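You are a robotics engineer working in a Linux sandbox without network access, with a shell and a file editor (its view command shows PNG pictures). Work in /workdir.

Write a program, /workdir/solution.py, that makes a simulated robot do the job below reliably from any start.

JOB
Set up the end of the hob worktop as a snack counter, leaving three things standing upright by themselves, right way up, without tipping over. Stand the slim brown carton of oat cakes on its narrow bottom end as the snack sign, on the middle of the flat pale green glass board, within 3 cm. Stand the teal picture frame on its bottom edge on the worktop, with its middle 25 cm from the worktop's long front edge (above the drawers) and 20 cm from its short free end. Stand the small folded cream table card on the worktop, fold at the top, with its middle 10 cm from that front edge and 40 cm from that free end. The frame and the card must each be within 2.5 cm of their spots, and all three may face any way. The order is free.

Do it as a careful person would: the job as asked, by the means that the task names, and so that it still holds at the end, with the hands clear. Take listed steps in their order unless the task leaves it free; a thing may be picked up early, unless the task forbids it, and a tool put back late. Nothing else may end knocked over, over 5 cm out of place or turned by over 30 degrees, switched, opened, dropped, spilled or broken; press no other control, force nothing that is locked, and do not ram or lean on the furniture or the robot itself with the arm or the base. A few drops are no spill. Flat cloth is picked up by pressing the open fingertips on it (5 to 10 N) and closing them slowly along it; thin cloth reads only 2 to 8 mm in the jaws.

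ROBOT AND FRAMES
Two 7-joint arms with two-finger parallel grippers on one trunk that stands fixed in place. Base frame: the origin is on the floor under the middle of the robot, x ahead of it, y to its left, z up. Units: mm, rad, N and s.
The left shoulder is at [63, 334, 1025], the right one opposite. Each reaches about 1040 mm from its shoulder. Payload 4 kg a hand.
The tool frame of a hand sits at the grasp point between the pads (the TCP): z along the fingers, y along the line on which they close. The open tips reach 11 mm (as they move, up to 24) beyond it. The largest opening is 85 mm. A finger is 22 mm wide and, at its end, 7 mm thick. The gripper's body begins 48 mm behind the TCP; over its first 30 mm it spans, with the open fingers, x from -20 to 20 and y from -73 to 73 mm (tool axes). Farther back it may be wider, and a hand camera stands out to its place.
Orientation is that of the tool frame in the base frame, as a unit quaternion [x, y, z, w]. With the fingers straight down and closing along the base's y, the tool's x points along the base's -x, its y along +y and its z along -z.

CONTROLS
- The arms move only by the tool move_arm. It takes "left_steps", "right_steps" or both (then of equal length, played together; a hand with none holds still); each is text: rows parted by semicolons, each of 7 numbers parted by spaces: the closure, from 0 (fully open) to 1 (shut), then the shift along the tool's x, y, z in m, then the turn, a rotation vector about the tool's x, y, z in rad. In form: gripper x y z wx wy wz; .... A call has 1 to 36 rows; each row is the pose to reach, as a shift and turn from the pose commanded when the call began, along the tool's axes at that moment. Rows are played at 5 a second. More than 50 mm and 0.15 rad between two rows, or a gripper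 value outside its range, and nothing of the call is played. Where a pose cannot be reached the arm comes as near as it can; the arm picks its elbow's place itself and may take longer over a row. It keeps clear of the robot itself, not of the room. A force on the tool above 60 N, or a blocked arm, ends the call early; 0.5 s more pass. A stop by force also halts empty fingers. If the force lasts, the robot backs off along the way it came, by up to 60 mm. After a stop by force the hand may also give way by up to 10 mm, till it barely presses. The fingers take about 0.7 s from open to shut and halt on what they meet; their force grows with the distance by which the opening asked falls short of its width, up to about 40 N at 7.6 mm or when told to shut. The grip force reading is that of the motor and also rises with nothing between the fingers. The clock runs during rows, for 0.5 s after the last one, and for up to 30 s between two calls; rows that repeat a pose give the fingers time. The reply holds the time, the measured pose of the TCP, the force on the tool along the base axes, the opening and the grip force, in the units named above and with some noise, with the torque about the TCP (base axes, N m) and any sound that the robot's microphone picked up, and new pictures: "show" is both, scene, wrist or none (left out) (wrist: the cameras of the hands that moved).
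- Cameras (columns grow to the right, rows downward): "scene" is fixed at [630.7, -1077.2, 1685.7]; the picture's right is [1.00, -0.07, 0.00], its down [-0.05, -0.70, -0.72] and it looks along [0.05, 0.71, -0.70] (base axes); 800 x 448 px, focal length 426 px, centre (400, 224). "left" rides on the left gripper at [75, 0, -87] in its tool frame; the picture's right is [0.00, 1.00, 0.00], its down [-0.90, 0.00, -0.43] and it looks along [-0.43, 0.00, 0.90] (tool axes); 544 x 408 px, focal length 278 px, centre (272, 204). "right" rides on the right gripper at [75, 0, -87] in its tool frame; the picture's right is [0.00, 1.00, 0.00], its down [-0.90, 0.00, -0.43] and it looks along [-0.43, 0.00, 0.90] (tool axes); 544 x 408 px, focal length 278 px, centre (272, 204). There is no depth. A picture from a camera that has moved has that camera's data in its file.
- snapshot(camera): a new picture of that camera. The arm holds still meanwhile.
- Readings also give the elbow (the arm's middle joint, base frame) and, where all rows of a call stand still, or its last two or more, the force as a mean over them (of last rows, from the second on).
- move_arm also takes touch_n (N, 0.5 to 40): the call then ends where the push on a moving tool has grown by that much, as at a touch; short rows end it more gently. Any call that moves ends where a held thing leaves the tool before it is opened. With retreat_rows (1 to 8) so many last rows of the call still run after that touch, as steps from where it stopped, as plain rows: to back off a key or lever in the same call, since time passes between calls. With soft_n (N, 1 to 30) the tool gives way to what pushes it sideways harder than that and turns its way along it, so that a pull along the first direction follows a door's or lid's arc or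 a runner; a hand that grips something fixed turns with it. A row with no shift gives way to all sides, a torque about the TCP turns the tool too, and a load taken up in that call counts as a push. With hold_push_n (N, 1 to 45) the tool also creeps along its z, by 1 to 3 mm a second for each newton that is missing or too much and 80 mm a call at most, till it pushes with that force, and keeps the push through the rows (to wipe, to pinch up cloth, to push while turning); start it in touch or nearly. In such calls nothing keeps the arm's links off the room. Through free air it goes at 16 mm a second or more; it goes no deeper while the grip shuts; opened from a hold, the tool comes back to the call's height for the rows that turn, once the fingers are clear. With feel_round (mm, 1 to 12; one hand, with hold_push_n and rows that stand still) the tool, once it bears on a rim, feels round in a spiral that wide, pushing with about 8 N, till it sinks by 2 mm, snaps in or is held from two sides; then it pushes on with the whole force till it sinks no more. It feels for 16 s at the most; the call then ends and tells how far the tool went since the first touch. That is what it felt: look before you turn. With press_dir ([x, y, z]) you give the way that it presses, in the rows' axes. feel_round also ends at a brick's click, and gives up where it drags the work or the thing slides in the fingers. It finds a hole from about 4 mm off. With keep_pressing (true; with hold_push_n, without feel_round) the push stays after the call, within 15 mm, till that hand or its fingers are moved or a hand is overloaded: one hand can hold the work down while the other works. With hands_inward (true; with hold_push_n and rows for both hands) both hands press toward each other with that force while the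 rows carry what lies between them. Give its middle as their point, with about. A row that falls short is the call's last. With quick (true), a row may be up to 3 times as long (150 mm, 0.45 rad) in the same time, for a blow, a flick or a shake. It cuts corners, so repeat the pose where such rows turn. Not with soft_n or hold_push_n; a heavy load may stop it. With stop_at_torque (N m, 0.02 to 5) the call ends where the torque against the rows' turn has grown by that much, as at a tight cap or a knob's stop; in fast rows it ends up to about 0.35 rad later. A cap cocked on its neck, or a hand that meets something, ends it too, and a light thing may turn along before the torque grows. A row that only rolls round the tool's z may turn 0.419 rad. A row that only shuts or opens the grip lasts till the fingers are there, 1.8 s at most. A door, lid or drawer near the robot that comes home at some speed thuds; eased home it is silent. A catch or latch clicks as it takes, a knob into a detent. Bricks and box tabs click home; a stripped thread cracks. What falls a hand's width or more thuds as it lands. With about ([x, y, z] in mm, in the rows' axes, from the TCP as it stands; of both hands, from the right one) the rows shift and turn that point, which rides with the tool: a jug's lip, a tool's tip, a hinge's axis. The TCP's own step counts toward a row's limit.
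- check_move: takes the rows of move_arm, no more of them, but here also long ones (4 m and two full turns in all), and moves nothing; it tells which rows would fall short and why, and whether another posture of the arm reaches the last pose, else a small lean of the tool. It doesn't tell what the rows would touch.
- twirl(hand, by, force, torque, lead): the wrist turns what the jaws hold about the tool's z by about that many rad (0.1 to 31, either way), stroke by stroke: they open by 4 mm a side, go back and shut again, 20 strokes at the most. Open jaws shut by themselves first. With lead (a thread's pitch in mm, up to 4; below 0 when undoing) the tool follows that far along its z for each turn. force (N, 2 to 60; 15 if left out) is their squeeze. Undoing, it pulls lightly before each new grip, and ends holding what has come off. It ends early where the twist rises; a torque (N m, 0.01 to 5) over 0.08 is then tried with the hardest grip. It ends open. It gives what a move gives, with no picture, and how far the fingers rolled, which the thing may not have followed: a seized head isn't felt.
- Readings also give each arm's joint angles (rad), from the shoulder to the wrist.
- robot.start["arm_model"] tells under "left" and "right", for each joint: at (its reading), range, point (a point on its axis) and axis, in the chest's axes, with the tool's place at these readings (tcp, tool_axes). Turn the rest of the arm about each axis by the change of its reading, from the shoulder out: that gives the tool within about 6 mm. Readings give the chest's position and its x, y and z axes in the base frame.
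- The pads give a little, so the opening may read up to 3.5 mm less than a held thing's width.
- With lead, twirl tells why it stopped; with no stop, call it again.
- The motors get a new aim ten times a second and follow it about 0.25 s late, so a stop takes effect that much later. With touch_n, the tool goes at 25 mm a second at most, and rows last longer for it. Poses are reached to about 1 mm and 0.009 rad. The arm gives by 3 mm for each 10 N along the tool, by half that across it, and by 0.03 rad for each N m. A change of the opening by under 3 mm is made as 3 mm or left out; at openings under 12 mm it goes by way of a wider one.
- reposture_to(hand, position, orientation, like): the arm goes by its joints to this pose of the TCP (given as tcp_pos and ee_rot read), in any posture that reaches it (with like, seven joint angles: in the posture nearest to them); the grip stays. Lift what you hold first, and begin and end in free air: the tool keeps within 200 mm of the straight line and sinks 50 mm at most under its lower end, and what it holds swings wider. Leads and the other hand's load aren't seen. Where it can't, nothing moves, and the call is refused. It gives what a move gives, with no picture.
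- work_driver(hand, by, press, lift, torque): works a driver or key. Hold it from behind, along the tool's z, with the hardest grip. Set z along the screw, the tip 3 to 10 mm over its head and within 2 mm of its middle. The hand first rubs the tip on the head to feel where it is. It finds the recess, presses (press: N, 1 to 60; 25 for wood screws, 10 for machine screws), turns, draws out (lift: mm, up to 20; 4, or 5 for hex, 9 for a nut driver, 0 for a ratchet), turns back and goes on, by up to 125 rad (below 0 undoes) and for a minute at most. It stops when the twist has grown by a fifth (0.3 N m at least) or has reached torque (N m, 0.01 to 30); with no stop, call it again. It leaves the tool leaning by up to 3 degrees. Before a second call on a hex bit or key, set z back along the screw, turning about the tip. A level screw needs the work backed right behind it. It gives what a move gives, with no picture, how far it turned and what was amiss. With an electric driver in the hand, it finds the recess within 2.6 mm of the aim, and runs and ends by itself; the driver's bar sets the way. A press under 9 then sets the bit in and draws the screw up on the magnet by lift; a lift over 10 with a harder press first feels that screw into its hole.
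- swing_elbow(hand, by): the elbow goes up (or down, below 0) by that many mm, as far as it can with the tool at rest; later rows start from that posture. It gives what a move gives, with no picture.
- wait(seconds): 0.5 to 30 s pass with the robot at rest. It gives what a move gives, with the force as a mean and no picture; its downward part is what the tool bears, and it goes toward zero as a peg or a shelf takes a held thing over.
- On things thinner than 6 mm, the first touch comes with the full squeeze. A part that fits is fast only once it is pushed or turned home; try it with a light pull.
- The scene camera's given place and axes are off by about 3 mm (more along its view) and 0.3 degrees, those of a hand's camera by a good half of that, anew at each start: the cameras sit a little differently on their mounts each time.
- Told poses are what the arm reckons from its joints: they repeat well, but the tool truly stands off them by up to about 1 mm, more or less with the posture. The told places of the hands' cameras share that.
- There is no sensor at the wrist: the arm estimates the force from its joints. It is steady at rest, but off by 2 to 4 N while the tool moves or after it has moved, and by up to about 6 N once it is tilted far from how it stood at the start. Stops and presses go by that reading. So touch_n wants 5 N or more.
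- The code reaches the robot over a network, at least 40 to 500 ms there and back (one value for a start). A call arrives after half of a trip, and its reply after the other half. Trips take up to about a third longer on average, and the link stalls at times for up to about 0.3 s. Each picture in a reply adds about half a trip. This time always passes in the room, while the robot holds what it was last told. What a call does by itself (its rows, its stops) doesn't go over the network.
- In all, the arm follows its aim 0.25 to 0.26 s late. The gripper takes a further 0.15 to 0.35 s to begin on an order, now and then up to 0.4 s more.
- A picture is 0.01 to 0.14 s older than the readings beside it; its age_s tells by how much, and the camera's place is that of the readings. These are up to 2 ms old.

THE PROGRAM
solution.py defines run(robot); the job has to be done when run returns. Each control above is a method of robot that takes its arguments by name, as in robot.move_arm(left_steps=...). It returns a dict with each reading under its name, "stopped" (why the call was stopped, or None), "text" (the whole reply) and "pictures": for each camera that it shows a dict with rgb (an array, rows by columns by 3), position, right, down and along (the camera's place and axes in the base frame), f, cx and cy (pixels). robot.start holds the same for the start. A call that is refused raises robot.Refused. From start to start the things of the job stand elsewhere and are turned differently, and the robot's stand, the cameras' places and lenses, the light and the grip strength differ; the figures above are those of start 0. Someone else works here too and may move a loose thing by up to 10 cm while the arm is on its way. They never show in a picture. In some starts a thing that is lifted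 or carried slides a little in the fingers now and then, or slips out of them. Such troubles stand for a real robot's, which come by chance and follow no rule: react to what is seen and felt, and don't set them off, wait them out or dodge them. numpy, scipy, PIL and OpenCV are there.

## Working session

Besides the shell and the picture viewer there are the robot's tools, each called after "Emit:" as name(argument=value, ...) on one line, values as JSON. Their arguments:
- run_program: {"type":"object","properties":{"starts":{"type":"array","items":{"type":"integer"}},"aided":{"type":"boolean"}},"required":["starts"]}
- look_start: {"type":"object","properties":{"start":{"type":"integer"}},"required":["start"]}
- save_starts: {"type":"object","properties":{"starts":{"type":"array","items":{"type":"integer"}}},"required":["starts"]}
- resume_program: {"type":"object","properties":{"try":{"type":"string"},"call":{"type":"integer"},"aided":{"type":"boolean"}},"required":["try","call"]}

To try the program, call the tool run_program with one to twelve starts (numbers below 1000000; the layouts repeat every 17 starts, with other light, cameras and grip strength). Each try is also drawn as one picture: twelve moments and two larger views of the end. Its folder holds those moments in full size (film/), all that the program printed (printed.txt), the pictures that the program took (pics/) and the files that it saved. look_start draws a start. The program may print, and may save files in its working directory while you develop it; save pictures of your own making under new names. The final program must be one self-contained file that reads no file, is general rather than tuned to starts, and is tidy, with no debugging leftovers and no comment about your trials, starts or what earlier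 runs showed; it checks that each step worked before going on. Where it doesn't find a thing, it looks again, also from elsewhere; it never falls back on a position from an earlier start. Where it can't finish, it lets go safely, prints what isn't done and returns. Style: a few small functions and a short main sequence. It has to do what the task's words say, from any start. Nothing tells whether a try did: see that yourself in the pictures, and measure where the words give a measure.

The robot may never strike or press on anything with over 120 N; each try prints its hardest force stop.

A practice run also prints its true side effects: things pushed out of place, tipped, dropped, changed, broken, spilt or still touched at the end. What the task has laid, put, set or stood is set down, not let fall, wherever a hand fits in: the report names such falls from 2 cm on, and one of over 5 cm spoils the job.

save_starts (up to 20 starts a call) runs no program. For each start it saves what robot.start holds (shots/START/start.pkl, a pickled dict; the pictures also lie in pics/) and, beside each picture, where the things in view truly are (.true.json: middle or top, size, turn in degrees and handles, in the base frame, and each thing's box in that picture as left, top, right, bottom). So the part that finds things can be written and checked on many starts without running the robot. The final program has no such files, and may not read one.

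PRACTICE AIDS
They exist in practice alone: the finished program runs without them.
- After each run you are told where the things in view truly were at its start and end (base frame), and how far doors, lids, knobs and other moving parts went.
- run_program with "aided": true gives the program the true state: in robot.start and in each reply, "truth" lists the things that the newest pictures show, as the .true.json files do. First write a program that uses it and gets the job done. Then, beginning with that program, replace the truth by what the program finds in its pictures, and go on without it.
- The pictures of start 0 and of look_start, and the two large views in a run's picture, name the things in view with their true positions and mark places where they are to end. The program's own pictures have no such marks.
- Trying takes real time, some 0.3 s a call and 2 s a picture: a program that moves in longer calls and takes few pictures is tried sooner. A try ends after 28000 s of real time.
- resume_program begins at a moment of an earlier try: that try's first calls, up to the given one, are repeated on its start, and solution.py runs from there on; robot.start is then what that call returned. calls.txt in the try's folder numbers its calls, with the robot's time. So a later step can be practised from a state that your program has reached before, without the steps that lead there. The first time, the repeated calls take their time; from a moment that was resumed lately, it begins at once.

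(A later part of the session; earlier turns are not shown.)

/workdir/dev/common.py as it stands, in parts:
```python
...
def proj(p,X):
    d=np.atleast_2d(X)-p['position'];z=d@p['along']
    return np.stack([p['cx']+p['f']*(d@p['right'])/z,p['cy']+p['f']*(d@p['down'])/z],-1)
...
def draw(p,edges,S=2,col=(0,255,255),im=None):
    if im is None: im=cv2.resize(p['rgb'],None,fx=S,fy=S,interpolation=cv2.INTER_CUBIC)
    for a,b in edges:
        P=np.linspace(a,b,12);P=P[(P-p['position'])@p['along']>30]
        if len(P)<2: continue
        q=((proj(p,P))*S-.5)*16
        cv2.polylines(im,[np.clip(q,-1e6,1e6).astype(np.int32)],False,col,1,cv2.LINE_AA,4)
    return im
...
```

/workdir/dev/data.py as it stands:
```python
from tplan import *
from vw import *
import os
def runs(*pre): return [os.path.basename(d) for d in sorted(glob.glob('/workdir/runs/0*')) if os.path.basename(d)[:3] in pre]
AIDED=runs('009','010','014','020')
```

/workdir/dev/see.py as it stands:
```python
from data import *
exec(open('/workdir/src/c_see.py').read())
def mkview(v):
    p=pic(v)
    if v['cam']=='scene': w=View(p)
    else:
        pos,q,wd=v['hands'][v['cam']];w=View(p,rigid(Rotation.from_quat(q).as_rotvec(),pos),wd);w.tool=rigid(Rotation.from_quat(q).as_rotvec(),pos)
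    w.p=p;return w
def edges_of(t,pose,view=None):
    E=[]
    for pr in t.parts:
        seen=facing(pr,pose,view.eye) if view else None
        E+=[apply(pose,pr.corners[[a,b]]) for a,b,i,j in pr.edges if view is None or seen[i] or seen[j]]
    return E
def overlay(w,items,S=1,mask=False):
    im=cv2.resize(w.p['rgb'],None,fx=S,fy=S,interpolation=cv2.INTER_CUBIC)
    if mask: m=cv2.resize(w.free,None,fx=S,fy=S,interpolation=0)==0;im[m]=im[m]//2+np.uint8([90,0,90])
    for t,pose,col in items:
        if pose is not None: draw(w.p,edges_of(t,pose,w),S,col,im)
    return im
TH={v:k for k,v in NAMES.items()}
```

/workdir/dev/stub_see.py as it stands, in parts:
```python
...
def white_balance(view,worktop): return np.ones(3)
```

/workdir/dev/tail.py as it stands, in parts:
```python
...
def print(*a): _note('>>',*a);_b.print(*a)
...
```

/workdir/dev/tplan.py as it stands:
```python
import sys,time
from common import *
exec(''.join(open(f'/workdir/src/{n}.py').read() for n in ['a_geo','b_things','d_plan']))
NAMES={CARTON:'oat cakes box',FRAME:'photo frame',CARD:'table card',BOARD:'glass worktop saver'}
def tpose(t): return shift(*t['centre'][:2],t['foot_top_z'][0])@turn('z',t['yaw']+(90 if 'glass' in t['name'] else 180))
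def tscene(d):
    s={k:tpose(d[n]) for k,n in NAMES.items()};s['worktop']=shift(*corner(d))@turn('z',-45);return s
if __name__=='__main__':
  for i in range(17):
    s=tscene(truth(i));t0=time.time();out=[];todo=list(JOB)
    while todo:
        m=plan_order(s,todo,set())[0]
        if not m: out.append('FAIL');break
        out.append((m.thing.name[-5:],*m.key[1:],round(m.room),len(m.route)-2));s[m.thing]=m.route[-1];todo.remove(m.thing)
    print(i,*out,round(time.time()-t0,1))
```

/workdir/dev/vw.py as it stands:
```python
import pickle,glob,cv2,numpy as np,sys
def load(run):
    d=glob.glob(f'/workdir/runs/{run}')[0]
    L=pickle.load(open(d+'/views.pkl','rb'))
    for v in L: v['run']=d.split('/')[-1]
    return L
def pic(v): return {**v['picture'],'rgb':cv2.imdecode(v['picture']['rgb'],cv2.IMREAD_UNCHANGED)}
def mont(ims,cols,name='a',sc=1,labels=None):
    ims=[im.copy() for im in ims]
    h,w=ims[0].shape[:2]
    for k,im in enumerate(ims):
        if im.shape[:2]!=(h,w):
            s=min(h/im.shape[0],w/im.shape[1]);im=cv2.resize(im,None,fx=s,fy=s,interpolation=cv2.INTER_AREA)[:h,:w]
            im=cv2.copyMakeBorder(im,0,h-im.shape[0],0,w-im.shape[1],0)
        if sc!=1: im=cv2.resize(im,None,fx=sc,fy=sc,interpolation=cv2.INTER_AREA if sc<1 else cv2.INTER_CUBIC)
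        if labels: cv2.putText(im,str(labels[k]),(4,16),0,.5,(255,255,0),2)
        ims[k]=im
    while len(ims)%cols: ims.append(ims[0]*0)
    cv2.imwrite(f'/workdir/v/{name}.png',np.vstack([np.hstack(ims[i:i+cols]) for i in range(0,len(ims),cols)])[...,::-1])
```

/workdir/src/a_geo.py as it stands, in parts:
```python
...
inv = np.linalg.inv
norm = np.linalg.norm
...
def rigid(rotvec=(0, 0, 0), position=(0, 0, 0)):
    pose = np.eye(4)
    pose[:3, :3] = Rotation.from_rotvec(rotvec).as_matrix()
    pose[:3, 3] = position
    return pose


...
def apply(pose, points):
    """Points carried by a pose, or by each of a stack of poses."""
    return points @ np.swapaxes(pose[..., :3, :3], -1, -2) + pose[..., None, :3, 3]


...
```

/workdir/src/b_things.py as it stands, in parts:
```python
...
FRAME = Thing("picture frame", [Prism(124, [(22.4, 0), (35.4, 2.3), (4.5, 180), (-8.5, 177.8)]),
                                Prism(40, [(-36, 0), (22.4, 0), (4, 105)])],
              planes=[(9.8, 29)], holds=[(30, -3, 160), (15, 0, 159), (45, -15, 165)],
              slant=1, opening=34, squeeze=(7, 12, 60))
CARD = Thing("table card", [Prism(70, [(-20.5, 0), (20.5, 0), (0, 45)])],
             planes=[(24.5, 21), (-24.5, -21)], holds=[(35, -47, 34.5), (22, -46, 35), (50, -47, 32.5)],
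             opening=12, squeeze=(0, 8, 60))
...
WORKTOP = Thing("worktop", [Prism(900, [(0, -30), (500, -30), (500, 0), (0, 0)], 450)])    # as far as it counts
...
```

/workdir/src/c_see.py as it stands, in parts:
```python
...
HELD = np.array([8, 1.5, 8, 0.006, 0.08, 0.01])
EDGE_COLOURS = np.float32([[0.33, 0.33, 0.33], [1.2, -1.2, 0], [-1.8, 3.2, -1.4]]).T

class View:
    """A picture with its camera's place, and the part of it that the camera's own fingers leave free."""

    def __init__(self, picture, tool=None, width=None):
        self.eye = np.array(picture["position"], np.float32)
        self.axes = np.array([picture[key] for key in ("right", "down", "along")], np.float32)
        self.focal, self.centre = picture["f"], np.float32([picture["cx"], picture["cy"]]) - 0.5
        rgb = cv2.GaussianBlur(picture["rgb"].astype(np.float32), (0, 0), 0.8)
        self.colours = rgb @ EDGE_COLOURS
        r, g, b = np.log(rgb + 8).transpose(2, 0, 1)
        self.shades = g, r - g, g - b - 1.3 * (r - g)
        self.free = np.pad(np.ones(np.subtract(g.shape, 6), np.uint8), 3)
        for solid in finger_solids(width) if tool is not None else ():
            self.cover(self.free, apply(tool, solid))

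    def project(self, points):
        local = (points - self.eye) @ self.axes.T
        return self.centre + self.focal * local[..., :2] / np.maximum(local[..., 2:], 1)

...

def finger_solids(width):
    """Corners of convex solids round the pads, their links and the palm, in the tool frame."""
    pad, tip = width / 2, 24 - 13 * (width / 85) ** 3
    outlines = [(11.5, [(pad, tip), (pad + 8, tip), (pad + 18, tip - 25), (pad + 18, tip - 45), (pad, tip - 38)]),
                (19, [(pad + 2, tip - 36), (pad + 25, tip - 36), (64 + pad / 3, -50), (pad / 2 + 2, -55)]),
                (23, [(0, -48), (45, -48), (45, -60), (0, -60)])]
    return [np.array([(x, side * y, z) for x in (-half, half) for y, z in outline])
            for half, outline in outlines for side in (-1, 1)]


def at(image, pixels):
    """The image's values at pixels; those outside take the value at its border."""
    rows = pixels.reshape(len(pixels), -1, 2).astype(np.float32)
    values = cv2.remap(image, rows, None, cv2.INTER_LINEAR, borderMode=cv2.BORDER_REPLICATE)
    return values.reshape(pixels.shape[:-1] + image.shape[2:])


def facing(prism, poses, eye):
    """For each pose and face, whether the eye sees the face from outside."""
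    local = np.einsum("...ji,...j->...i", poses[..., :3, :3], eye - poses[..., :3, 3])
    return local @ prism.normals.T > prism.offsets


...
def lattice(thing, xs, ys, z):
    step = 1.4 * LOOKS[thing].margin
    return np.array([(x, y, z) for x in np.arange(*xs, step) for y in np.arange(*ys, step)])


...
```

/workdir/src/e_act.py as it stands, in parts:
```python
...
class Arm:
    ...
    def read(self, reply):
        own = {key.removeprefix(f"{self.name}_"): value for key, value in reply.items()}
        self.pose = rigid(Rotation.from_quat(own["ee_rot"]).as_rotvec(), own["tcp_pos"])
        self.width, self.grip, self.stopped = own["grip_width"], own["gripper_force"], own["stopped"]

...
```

Emit:
run_program(starts=[43,1010,1038,1025,1032,1020,1014,1028,1021,1008,1024,1009], aided=true)

```text
start 43: the program ran to its end; ended at 169 s after 166 calls; force stops 0; side effects: none; picture: runs/023_start43/film.png
truly, at the start (base frame, mm): oat cakes box middle [760.0, -293.0, 995.0], turned -135.0 degrees; glass worktop saver middle [955.0, -506.0, 912.0], turned -132.0 degrees; photo frame middle [635.0, -215.0, 1000.0], turned -135.0 degrees; hob worktop end top [601.0, 14.0, 910.0], turned -45.0 degrees; table card middle [361.0, -17.0, 933.0], turned -135.0 degrees; cocoa jug middle [657.0, 304.0, 945.0], turned -135.0 degrees
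truly, at the end (base frame, mm): oat cakes box middle [955.0, -506.0, 1000.0], turned -170.0 degrees; glass worktop saver middle [955.0, -506.0, 912.0], turned -132.0 degrees; photo frame middle [537.0, 43.0, 1000.0], turned -135.0 degrees; hob worktop end top [601.0, 14.0, 910.0], turned -45.0 degrees; table card middle [573.0, -204.0, 933.0], turned -135.0 degrees
truly, parts that move: milk frother start button slides from 0 (shut) to 4 (open) mm: -0 at the start, -0 to -0 on the way, -0 at the end; kettle switch turns from 0 (shut) to 14 (open) degrees: 0 at the start, 0 to 0 on the way, 0 at the end

start 1010: the program ran to its end; ended at 191 s after 156 calls; force stops 0; side effects: none; picture: runs/023_start1010/film.png
truly, at the start (base frame, mm): oat cakes box middle [788.0, -264.0, 995.0], turned -135.0 degrees; glass worktop saver middle [941.0, -490.0, 912.0], turned 40.0 degrees; photo frame middle [653.0, -226.0, 1000.0], turned -135.0 degrees; hob worktop end top [601.0, 14.0, 910.0], turned -45.0 degrees; table card middle [480.0, -131.0, 933.0], turned -135.0 degrees; cocoa jug middle [657.0, 304.0, 945.0], turned -135.0 degrees
truly, at the end (base frame, mm): oat cakes box middle [941.0, -491.0, 1000.0], turned -155.0 degrees; glass worktop saver middle [941.0, -490.0, 912.0], turned 40.0 degrees; photo frame middle [538.0, 42.0, 1000.0], turned -135.0 degrees; hob worktop end top [601.0, 14.0, 910.0], turned -45.0 degrees; table card middle [572.0, -204.0, 933.0], turned -135.0 degrees
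truly, parts that move: kettle switch turns from 0 (shut) to 14 (open) degrees: 0 at the start, 0 to 0 on the way, 0 at the end; milk frother start button slides from 0 (shut) to 4 (open) mm: -0 at the start, -0 to -0 on the way, -0 at the end; end unit top drawer slides from 0 (shut) to 492 (open) mm: 0 at the start, 0 to 0 on the way, 0 at the end

start 1038: the program ran to its end; ended at 261 s after 251 calls; force stops 0; side effects: none; picture: runs/023_start1038/film.png
truly, at the start (base frame, mm): oat cakes box middle [740.0, -172.0, 995.0], turned -135.0 degrees; glass worktop saver middle [861.0, -399.0, 912.0], turned 39.0 degrees; photo frame middle [641.0, -136.0, 1000.0], turned -135.0 degrees; hob worktop end top [636.0, 50.0, 910.0], turned -45.0 degrees; table card middle [565.0, -90.0, 933.0], turned -135.0 degrees; cocoa jug middle [692.0, 339.0, 945.0], turned -135.0 degrees
truly, at the end (base frame, mm): oat cakes box middle [860.0, -399.0, 1000.0], turned -135.0 degrees; glass worktop saver middle [861.0, -399.0, 912.0], turned 39.0 degrees; photo frame middle [572.0, 79.0, 1000.0], turned -135.0 degrees; hob worktop end top [636.0, 50.0, 910.0], turned -45.0 degrees; table card middle [608.0, -169.0, 933.0], turned -135.0 degrees
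truly, parts that move: milk frother start button slides from 0 (shut) to 4 (open) mm: -0 at the start, -0 to -0 on the way, -0 at the end; kettle switch turns from 0 (shut) to 14 (open) degrees: 0 at the start, 0 to 0 on the way, 0 at the end; end unit top drawer slides from 0 (shut) to 492 (open) mm: 0 at the start, 0 to 0 on the way, 0 at the end
Looking again: the picture frame slid in the fingers.
Looking again: the oat cake carton slid in the fingers.
Looking again: the picture frame slid in the fingers.

start 1025: the program ran to its end; ended at 192 s after 204 calls; force stops 0; side effects: none; picture: runs/023_start1025/film.png
truly, at the start (base frame, mm): oat cakes box middle [829.0, -175.0, 995.0], turned -135.0 degrees; glass worktop saver middle [961.0, -443.0, 912.0], turned 42.0 degrees; photo frame middle [666.0, -168.0, 1000.0], turned -135.0 degrees; hob worktop end top [601.0, 85.0, 910.0], turned -45.0 degrees; table card middle [390.0, 124.0, 933.0], turned -135.0 degrees; cocoa jug middle [657.0, 374.0, 945.0], turned -135.0 degrees
truly, at the end (base frame, mm): oat cakes box middle [961.0, -442.0, 1000.0], turned -155.0 degrees; glass worktop saver middle [961.0, -443.0, 912.0], turned 42.0 degrees; photo frame middle [537.0, 114.0, 1000.0], turned -136.0 degrees; hob worktop end top [601.0, 85.0, 910.0], turned -45.0 degrees; table card middle [572.0, -133.0, 933.0], turned -135.0 degrees
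truly, parts that move: kettle switch turns from 0 (shut) to 14 (open) degrees: 0 at the start, 0 to 0 on the way, 0 at the end; milk frother start button slides from 0 (shut) to 4 (open) mm: -0 at the start, -0 to -0 on the way, -0 at the end; end unit top drawer slides from 0 (shut) to 492 (open) mm: 0 at the start, 0 to 0 on the way, 0 at the end
Looking again: the oat cake carton slid in the fingers.

start 1032: the program ran to its end; ended at 218 s after 189 calls; force stops 0; side effects: none; picture: runs/023_start1032/film.png
truly, at the start (base frame, mm): oat cakes box middle [735.0, -157.0, 995.0], turned -135.0 degrees; glass worktop saver middle [937.0, -392.0, 912.0], turned -135.0 degrees; photo frame middle [653.0, -101.0, 1000.0], turned -135.0 degrees; hob worktop end top [601.0, 85.0, 910.0], turned -45.0 degrees; table card middle [461.0, 201.0, 933.0], turned -135.0 degrees; cocoa jug middle [657.0, 374.0, 945.0], turned -135.0 degrees
truly, at the end (base frame, mm): oat cakes box middle [938.0, -393.0, 1000.0], turned -155.0 degrees; glass worktop saver middle [937.0, -392.0, 912.0], turned -135.0 degrees; photo frame middle [537.0, 114.0, 1000.0], turned -135.0 degrees; hob worktop end top [601.0, 85.0, 910.0], turned -45.0 degrees; table card middle [573.0, -133.0, 933.0], turned -138.0 degrees
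truly, parts that move: kettle switch turns from 0 (shut) to 14 (open) degrees: 0 at the start, 0 to 0 on the way, 0 at the end; milk frother start button slides from 0 (shut) to 4 (open) mm: -0 at the start, -0 to -0 on the way, -0 at the end; end unit top drawer slides from 0 (shut) to 492 (open) mm: 0 at the start, 0 to 0 on the way, 0 at the end
Looking again: the table card is no longer where it was.

start 1020: the program ran to its end; ended at 157 s after 177 calls; force stops 0; side effects: none; picture: runs/023_start1020/film.png
truly, at the start (base frame, mm): oat cakes box middle [724.0, -158.0, 995.0], turned -135.0 degrees; glass worktop saver middle [909.0, -504.0, 912.0], turned 56.0 degrees; photo frame middle [542.0, -132.0, 1000.0], turned -135.0 degrees; hob worktop end top [601.0, 14.0, 910.0], turned -45.0 degrees; table card middle [482.0, 137.0, 933.0], turned -135.0 degrees; cocoa jug middle [657.0, 304.0, 945.0], turned -135.0 degrees
truly, at the end (base frame, mm): oat cakes box middle [908.0, -504.0, 1000.0], turned -155.0 degrees; glass worktop saver middle [909.0, -504.0, 912.0], turned 56.0 degrees; photo frame middle [539.0, 42.0, 1000.0], turned -135.0 degrees; hob worktop end top [601.0, 14.0, 910.0], turned -45.0 degrees; table card middle [573.0, -204.0, 933.0], turned -116.0 degrees
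truly, parts that move: kettle switch turns from 0 (shut) to 14 (open) degrees: 0 at the start, 0 to 0 on the way, 0 at the end; milk frother start button slides from 0 (shut) to 4 (open) mm: -0 at the start, -0 to -0 on the way, -0 at the end

start 1014: the program ran to its end; ended at 146 s after 151 calls; force stops 0; side effects: none; picture: runs/023_start1014/film.png
truly, at the start (base frame, mm): oat cakes box middle [746.0, -268.0, 995.0], turned -135.0 degrees; glass worktop saver middle [937.0, -392.0, 912.0], turned -135.0 degrees; photo frame middle [674.0, -122.0, 1000.0], turned -135.0 degrees; hob worktop end top [601.0, 85.0, 910.0], turned -45.0 degrees; table card middle [494.0, -28.0, 933.0], turned -135.0 degrees; cocoa jug middle [657.0, 374.0, 945.0], turned -135.0 degrees
truly, at the end (base frame, mm): oat cakes box middle [938.0, -393.0, 1000.0], turned -155.0 degrees; glass worktop saver middle [937.0, -392.0, 912.0], turned -135.0 degrees; photo frame middle [538.0, 113.0, 1000.0], turned -135.0 degrees; hob worktop end top [601.0, 85.0, 910.0], turned -45.0 degrees; table card middle [572.0, -134.0, 933.0], turned -134.0 degrees
truly, parts that move: kettle switch turns from 0 (shut) to 14 (open) degrees: 0 at the start, 0 to 0 on the way, 0 at the end; milk frother start button slides from 0 (shut) to 4 (open) mm: -0 at the start, -0 to -0 on the way, -0 at the end; end unit top drawer slides from 0 (shut) to 492 (open) mm: 0 at the start, 0 to 0 on the way, 0 at the end

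start 1028: the program ran to its end; ended at 183 s after 160 calls; force stops 0; side effects: none; picture: runs/023_start1028/film.png
truly, at the start (base frame, mm): oat cakes box middle [626.0, -268.0, 995.0], turned -135.0 degrees; glass worktop saver middle [937.0, -392.0, 912.0], turned -135.0 degrees; photo frame middle [581.0, -113.0, 1000.0], turned -135.0 degrees; hob worktop end top [601.0, 85.0, 910.0], turned -45.0 degrees; table card middle [392.0, -25.0, 933.0], turned -135.0 degrees
truly, at the end (base frame, mm): oat cakes box middle [937.0, -392.0, 1000.0], turned -155.0 degrees; glass worktop saver middle [937.0, -392.0, 912.0], turned -135.0 degrees; photo frame middle [538.0, 113.0, 1000.0], turned -135.0 degrees; hob worktop end top [601.0, 85.0, 910.0], turned -45.0 degrees; table card middle [572.0, -132.0, 933.0], turned -135.0 degrees

start 1021: the program ran to its end; ended at 162 s after 153 calls; force stops 0; side effects: none; picture: runs/023_start1021/film.png
truly, at the start (base frame, mm): oat cakes box middle [740.0, -172.0, 995.0], turned -135.0 degrees; glass worktop saver middle [861.0, -399.0, 912.0], turned 39.0 degrees; photo frame middle [641.0, -136.0, 1000.0], turned -135.0 degrees; hob worktop end top [636.0, 50.0, 910.0], turned -45.0 degrees; table card middle [565.0, -90.0, 933.0], turned -135.0 degrees; cocoa jug middle [692.0, 339.0, 945.0], turned -135.0 degrees
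truly, at the end (base frame, mm): oat cakes box middle [862.0, -399.0, 1000.0], turned -135.0 degrees; glass worktop saver middle [861.0, -399.0, 912.0], turned 39.0 degrees; photo frame middle [572.0, 79.0, 1000.0], turned -135.0 degrees; hob worktop end top [636.0, 50.0, 910.0], turned -45.0 degrees; table card middle [608.0, -167.0, 933.0], turned -134.0 degrees
truly, parts that move: kettle switch turns from 0 (shut) to 14 (open) degrees: 0 at the start, 0 to 0 on the way, 0 at the end; milk frother start button slides from 0 (shut) to 4 (open) mm: -0 at the start, -0 to -0 on the way, -0 at the end; end unit top drawer slides from 0 (shut) to 492 (open) mm: 0 at the start, 0 to 0 on the way, 0 at the end

start 1008: the program ran to its end; ended at 185 s after 171 calls; force stops 0; side effects: none; picture: runs/023_start1008/film.png
truly, at the start (base frame, mm): oat cakes box middle [829.0, -175.0, 995.0], turned -135.0 degrees; glass worktop saver middle [961.0, -443.0, 912.0], turned 42.0 degrees; photo frame middle [666.0, -168.0, 1000.0], turned -135.0 degrees; hob worktop end top [601.0, 85.0, 910.0], turned -45.0 degrees; table card middle [390.0, 125.0, 933.0], turned -135.0 degrees; cocoa jug middle [657.0, 374.0, 945.0], turned -135.0 degrees; mobile phone middle [834.0, -14.0, 914.0], turned -115.0 degrees
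truly, at the end (base frame, mm): oat cakes box middle [958.0, -445.0, 1000.0], turned -155.0 degrees; glass worktop saver middle [961.0, -443.0, 912.0], turned 42.0 degrees; photo frame middle [538.0, 113.0, 1000.0], turned -135.0 degrees; hob worktop end top [601.0, 85.0, 910.0], turned -45.0 degrees; table card middle [571.0, -134.0, 933.0], turned -135.0 degrees
truly, parts that move: milk frother start button slides from 0 (shut) to 4 (open) mm: -0 at the start, -0 to -0 on the way, -0 at the end; kettle switch turns from 0 (shut) to 14 (open) degrees: 0 at the start, 0 to 0 on the way, 0 at the end; end unit top drawer slides from 0 (shut) to 492 (open) mm: 0 at the start, 0 to 0 on the way, 0 at the end

start 1024: the program ran to its end; ended at 179 s after 145 calls; force stops 0; side effects: none; picture: runs/023_start1024/film.png
truly, at the start (base frame, mm): oat cakes box middle [718.0, -202.0, 995.0], turned -135.0 degrees; glass worktop saver middle [940.0, -448.0, 912.0], turned 58.0 degrees; photo frame middle [539.0, -41.0, 1000.0], turned -135.0 degrees; hob worktop end top [601.0, 85.0, 910.0], turned -45.0 degrees; table card middle [643.0, -60.0, 933.0], turned -135.0 degrees
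truly, at the end (base frame, mm): oat cakes box middle [941.0, -448.0, 1000.0], turned -155.0 degrees; glass worktop saver middle [940.0, -448.0, 912.0], turned 58.0 degrees; photo frame middle [538.0, 113.0, 1000.0], turned -135.0 degrees; hob worktop end top [601.0, 85.0, 910.0], turned -45.0 degrees; table card middle [572.0, -133.0, 933.0], turned -135.0 degrees
truly, parts that move: milk frother start button slides from 0 (shut) to 4 (open) mm: -0 at the start, -0 to -0 on the way, -0 at the end; kettle switch turns from 0 (shut) to 14 (open) degrees: 0 at the start, 0 to 0 on the way, 0 at the end; end unit top drawer slides from 0 (shut) to 492 (open) mm: 0 at the start, 0 to 0 on the way, 0 at the end

start 1009: the program ran to its end; ended at 152 s after 167 calls; force stops 0; side effects: none; picture: runs/023_start1009/film.png
truly, at the start (base frame, mm): oat cakes box middle [693.0, -208.0, 995.0], turned -135.0 degrees; glass worktop saver middle [937.0, -392.0, 912.0], turned -135.0 degrees; photo frame middle [623.0, -71.0, 1000.0], turned -135.0 degrees; hob worktop end top [601.0, 85.0, 910.0], turned -45.0 degrees; table card middle [361.0, 153.0, 933.0], turned -135.0 degrees; cocoa jug middle [657.0, 374.0, 945.0], turned -135.0 degrees
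truly, at the end (base frame, mm): oat cakes box middle [937.0, -391.0, 1000.0], turned -155.0 degrees; glass worktop saver middle [937.0, -392.0, 912.0], turned -135.0 degrees; photo frame middle [538.0, 113.0, 1000.0], turned -135.0 degrees; hob worktop end top [601.0, 85.0, 910.0], turned -45.0 degrees; table card middle [573.0, -133.0, 933.0], turned -135.0 degrees
truly, parts that move: milk frother start button slides from 0 (shut) to 4 (open) mm: -0 at the start, -0 to -0 on the way, -0 at the end; kettle switch turns from 0 (shut) to 14 (open) degrees: 0 at the start, 0 to 0 on the way, 0 at the end; end unit top drawer slides from 0 (shut) to 492 (open) mm: 0 at the start, 0 to 0 on the way, 0 at the end
```

```bash
cd /workdir; cd dev; cat > t_m.py <<'E'
from see import *
ims=[];lab=[]
for r in runs('023'):
    S=[v for v in load(r) if v['phase'][0]=='survey'][:5]
    if r[-4:] in('rt43','1010','1038','1032','1020'):
      for v in (S[1],S[2],S[4]): ims.append(pic(v)['rgb']);lab.append(r[-4:])
mont(ims,3,sc=.8,labels=lab)
E
python3 t_m.py; grep -E "CHANGED|STOP|carry|>>" ../runs/023_start1038/log.txt ../runs/023_start1025/log.txt ../runs/023_start1032/log.txt | cut -d/ -f3- | cut -c1-170
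```

```text
023_start1038/log.txt:32 t=42 carry photo frame False [0.6 0.3] 26.0 (0, 0.0)
023_start1038/log.txt:>> Looking again: the picture frame slid in the fingers.
023_start1038/log.txt:63 t=72 carry oat cakes box False [0.6 0.2] 9.5 (0, 0.0)
023_start1038/log.txt:>> Looking again: the oat cake carton slid in the fingers.
023_start1038/log.txt:116 t=122 carry oat cakes box True [1.2 0.3] 12.1 (0, 19.0)
023_start1038/log.txt:146 t=155 carry photo frame False [0.1 0.3] 20.4 (0, 0.0)
023_start1038/log.txt:>> Looking again: the picture frame slid in the fingers.
023_start1038/log.txt:203 t=207 carry photo frame True [1.1 0.2] 23.3 (0, 17.0)
023_start1038/log.txt:241 t=246 carry table card True [0.4 0.2] 27.6 (1, 18.0)
023_start1025/log.txt:31 t=36 carry oat cakes box False [0.3 0.3] 13.5 (0, 0.0)
023_start1025/log.txt:>> Looking again: the oat cake carton slid in the fingers.
023_start1025/log.txt:84 t=78 carry oat cakes box True [0.9 0.4] 9.6 (0, 17.0)
023_start1025/log.txt:138 t=124 carry photo frame True [0.9 0.4] 25.3 (0, 18.0)
023_start1025/log.txt:194 t=177 carry table card True [0.5 0.2] 34.4 (0, 18.0)
023_start1032/log.txt:56 t=60 carry oat cakes box True [0.4 0.1] 9.1 (0, 17.0)
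023_start1032/log.txt:104 t=109 carry photo frame True [0.5 0.6] 23.0 (0, 17.0)
023_start1032/log.txt:  CHANGED table card [-57. -12.   0.] yaw -136.0 tilt 0 in ['approach', 'table card'] call 121
023_start1032/log.txt:  CHANGED table card [-21.  -4.   0.] yaw -138.0 tilt 0 in ['approach', 'table card'] call 122
023_start1032/log.txt:>> Looking again: the table card is no longer where it was.
023_start1032/log.txt:179 t=202 carry table card True [0.5 0.5] 31.4 (1, 18.0)
```

View /workdir/v/a.png

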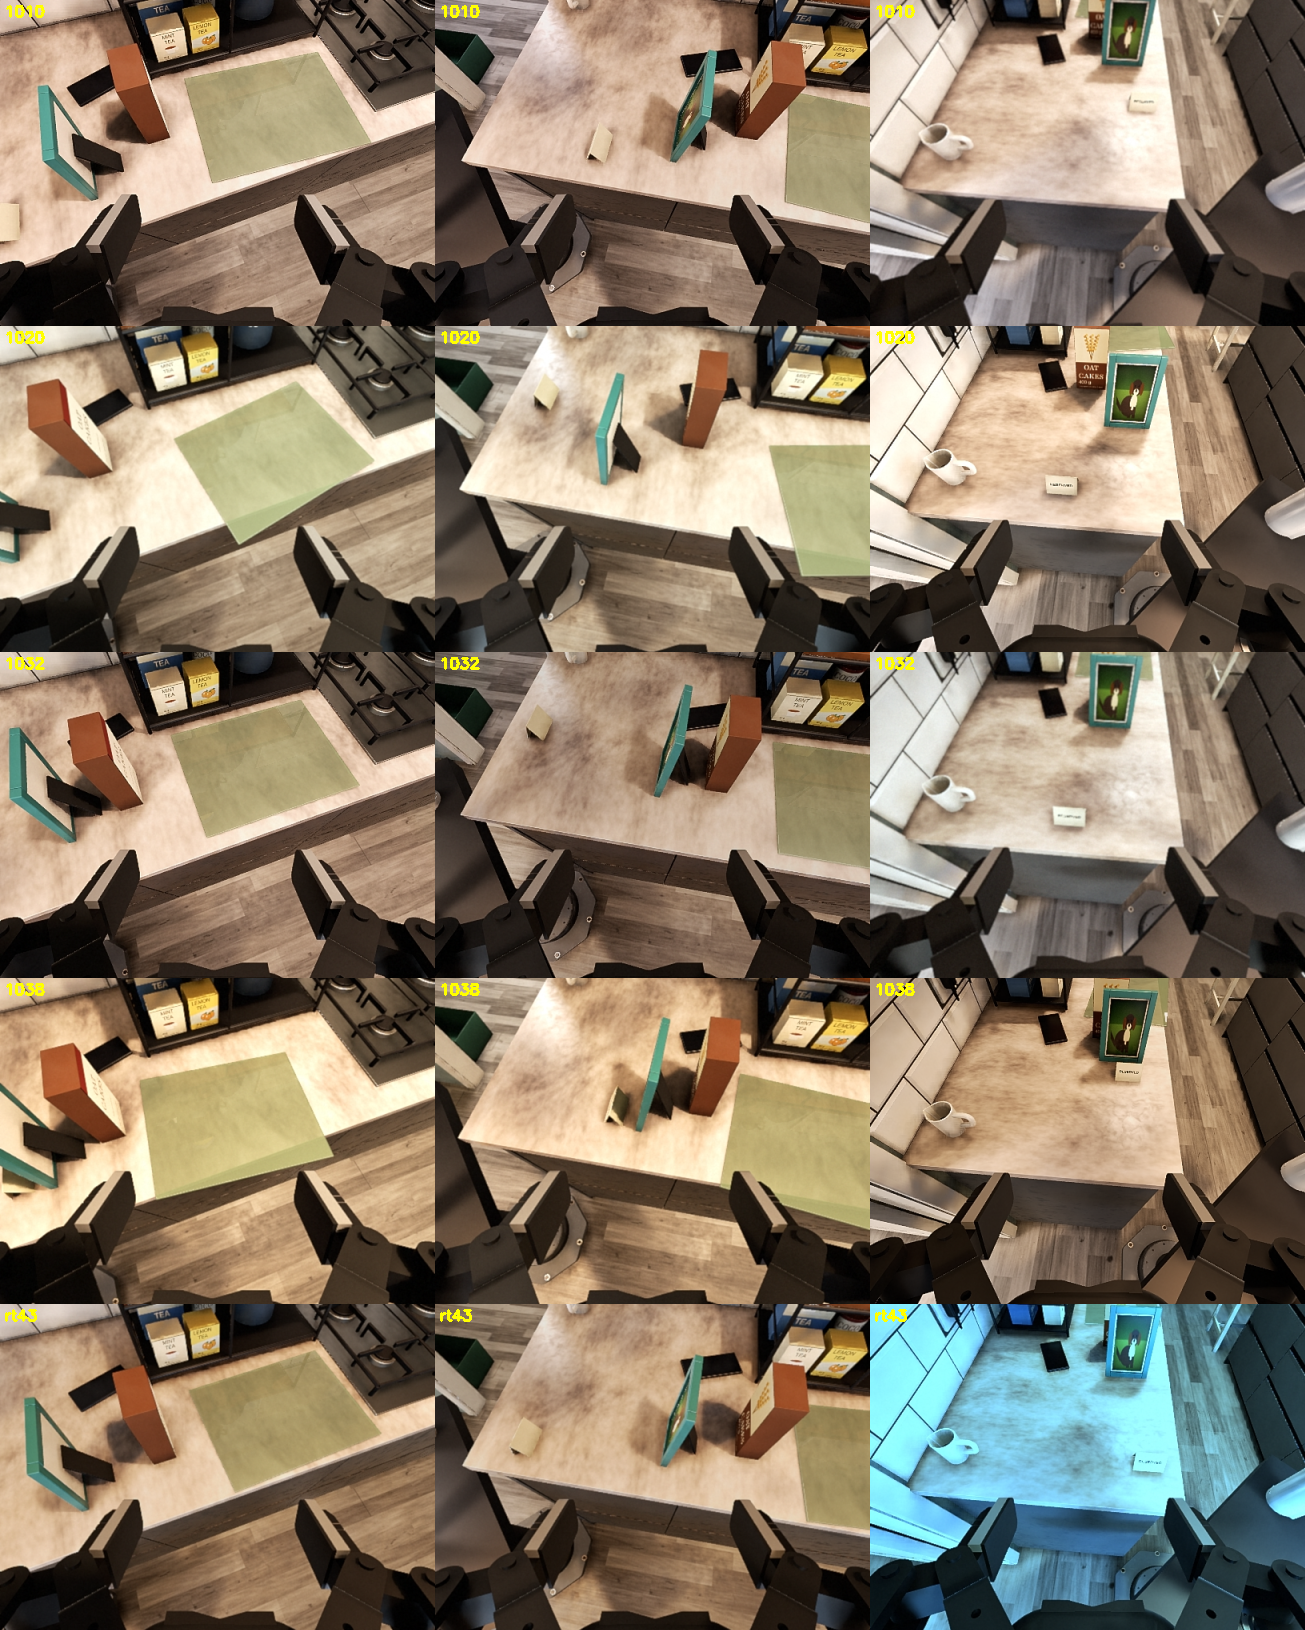

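```bash
cd /workdir && python3 - <<'E'
p='src/c_see.py';s=open(p).read()
s=s.replace('''    def __init__(self, picture, tool=None, width=None):''','''    def __init__(self, picture, tool, width, gains=None):''')
s=s.replace('''        self.colours = rgb @ EDGE_COLOURS
        r, g, b = np.log(rgb + 8).transpose(2, 0, 1)
''','''        self.rgb = (rgb + 8) * np.float32(1 if gains is None else gains)
        self.colours = self.rgb @ EDGE_COLOURS
        r, g, b = np.log(self.rgb).transpose(2, 0, 1)
''')
s=s.replace('''finger_solids(width) if tool is not None else ():''','''finger_solids(width):''')
s=s.replace('''def facing(''','''def white_balance(view, worktop):
    """Gains for red, green and blue that give the worktop its usual colour in this camera."""
    pixels = view.project(apply(worktop, lattice(WORKTOP, (20, 600), (20, 320), 0)))
    colours = at(view.rgb, pixels[at(view.free, pixels) > 0])
    bright = colours[colours.sum(1) > 0.6 * np.median(colours.sum(1))]
    return WORKTOP_COLOUR / np.median(bright / bright[:, 1:2], axis=0)


def facing(''')
s=s.replace('''EDGE_COLOURS =''','''WORKTOP_COLOUR = np.array([1.16, 1, 0.83])
EDGE_COLOURS =''')
open(p,'w').write(s)
E
cat > dev/see.py <<'E'
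from data import *
exec(open('/workdir/src/c_see.py').read())
_G={}
def gains(v):
    k=(v['run'],v['cam'])
    if k not in _G:
        f=[u for u in load(v['run']) if u['cam']==v['cam'] and u['phase'][0]=='survey'][0]
        _G[k]=white_balance(mkview(f,False),tscene(f['truth'])['worktop'])
    return _G[k]
def mkview(v,wb=True):
    p=pic(v)
    pos,q,wd=v['hands'][v['cam']];tool=rigid(Rotation.from_quat(q).as_rotvec(),pos)
    w=View(p,tool,wd,gains(v) if wb else None);w.tool=tool
    w.p=p;return w
def edges_of(t,pose,view=None):
    E=[]
    for pr in t.parts:
        seen=facing(pr,pose,view.eye) if view else None
        E+=[apply(pose,pr.corners[[a,b]]) for a,b,i,j in pr.edges if view is None or seen[i] or seen[j]]
    return E
def overlay(w,items,S=1,mask=False):
    im=cv2.resize(w.p['rgb'],None,fx=S,fy=S,interpolation=cv2.INTER_CUBIC)
    if mask: m=cv2.resize(w.free,None,fx=S,fy=S,interpolation=0)==0;im[m]=im[m]//2+np.uint8([90,0,90])
    for t,pose,col in items:
        if pose is not None: draw(w.p,edges_of(t,pose,w),S,col,im)
    return im
TH={v:k for k,v in NAMES.items()}
def perr(t,a,b):
    d=inv(b)@a;y=np.degrees(np.arctan2(d[1,0],d[0,0]));m=360 if t in(FRAME,WORKTOP) else 180
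    return norm(d[:2,3]),(y+m/2)%m-m/2
def surveys(r):
    L=load(r);out=[];cur=[]
    for v in L:
        if v['phase'][0]=='survey':
            if v['cam']=='scene': continue
            if cur and cur[-1]['hands'][v['cam']][0]==v['hands'][v['cam']][0] and cur[-1]['cam']==v['cam']: cur.pop()
            cur.append(v)
        elif cur: out.append(cur);cur=[]
    return out+[cur]*bool(cur)
NEW=runs('023')
E
cd dev; cat > t_m.py <<'E'
from see import *
ims=[];lab=[]
for r in NEW:
    L=load(r);S=surveys(r)[0];A=[v for v in L if v['phase']==['approach','table card']]
    if r[-4:] not in('rt43','1010','1038','1032','1020','1025','1014','1021'): continue
    print(r,gains(S[0]).round(2),gains(S[2]).round(2))
    for v in (S[1],S[2],A[0],A[-3]):
        w=mkview(v);T=tscene(v['truth']);q=proj(w.p,T[CARD][:3,3]+[0,0,22])[0].astype(int);h=int(min(200,max(40,278*65/norm(T[CARD][:3,3]-w.eye))))
        x=np.clip(q[0]-h,0,544-2*h);y=np.clip(q[1]-h,0,408-2*h)
        a=np.clip(w.rgb-8,0,255).astype(np.uint8)[y:y+2*h,x:x+2*h];b=np.clip(w.shades[2]*600+100,0,255).astype(np.uint8)[y:y+2*h,x:x+2*h]
        ims+=[cv2.resize(a,(170,170)),np.dstack([cv2.resize(b,(170,170))]*3)];lab+=[r[-4:],'']
mont(ims,8,labels=lab)
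E
python3 t_m.py
```

```text
023_start1010 [1.01 1.   0.94] [1.11 1.   0.9 ]
023_start1014 [1.01 1.   0.98] [1.1  1.   0.91]
023_start1020 [1.06 1.   0.96] [1.04 1.   0.95]
023_start1021 [1.02 1.   1.08] [1.03 1.   1.05]
023_start1025 [1.09 1.   0.97] [1.03 1.   0.97]
023_start1032 [1.01 1.   0.97] [1.1 1.  0.9]
023_start1038 [1.03 1.   1.03] [1. 1. 1.]
023_start43 [0.99 1.   1.02] [1.74 1.   0.79]
```

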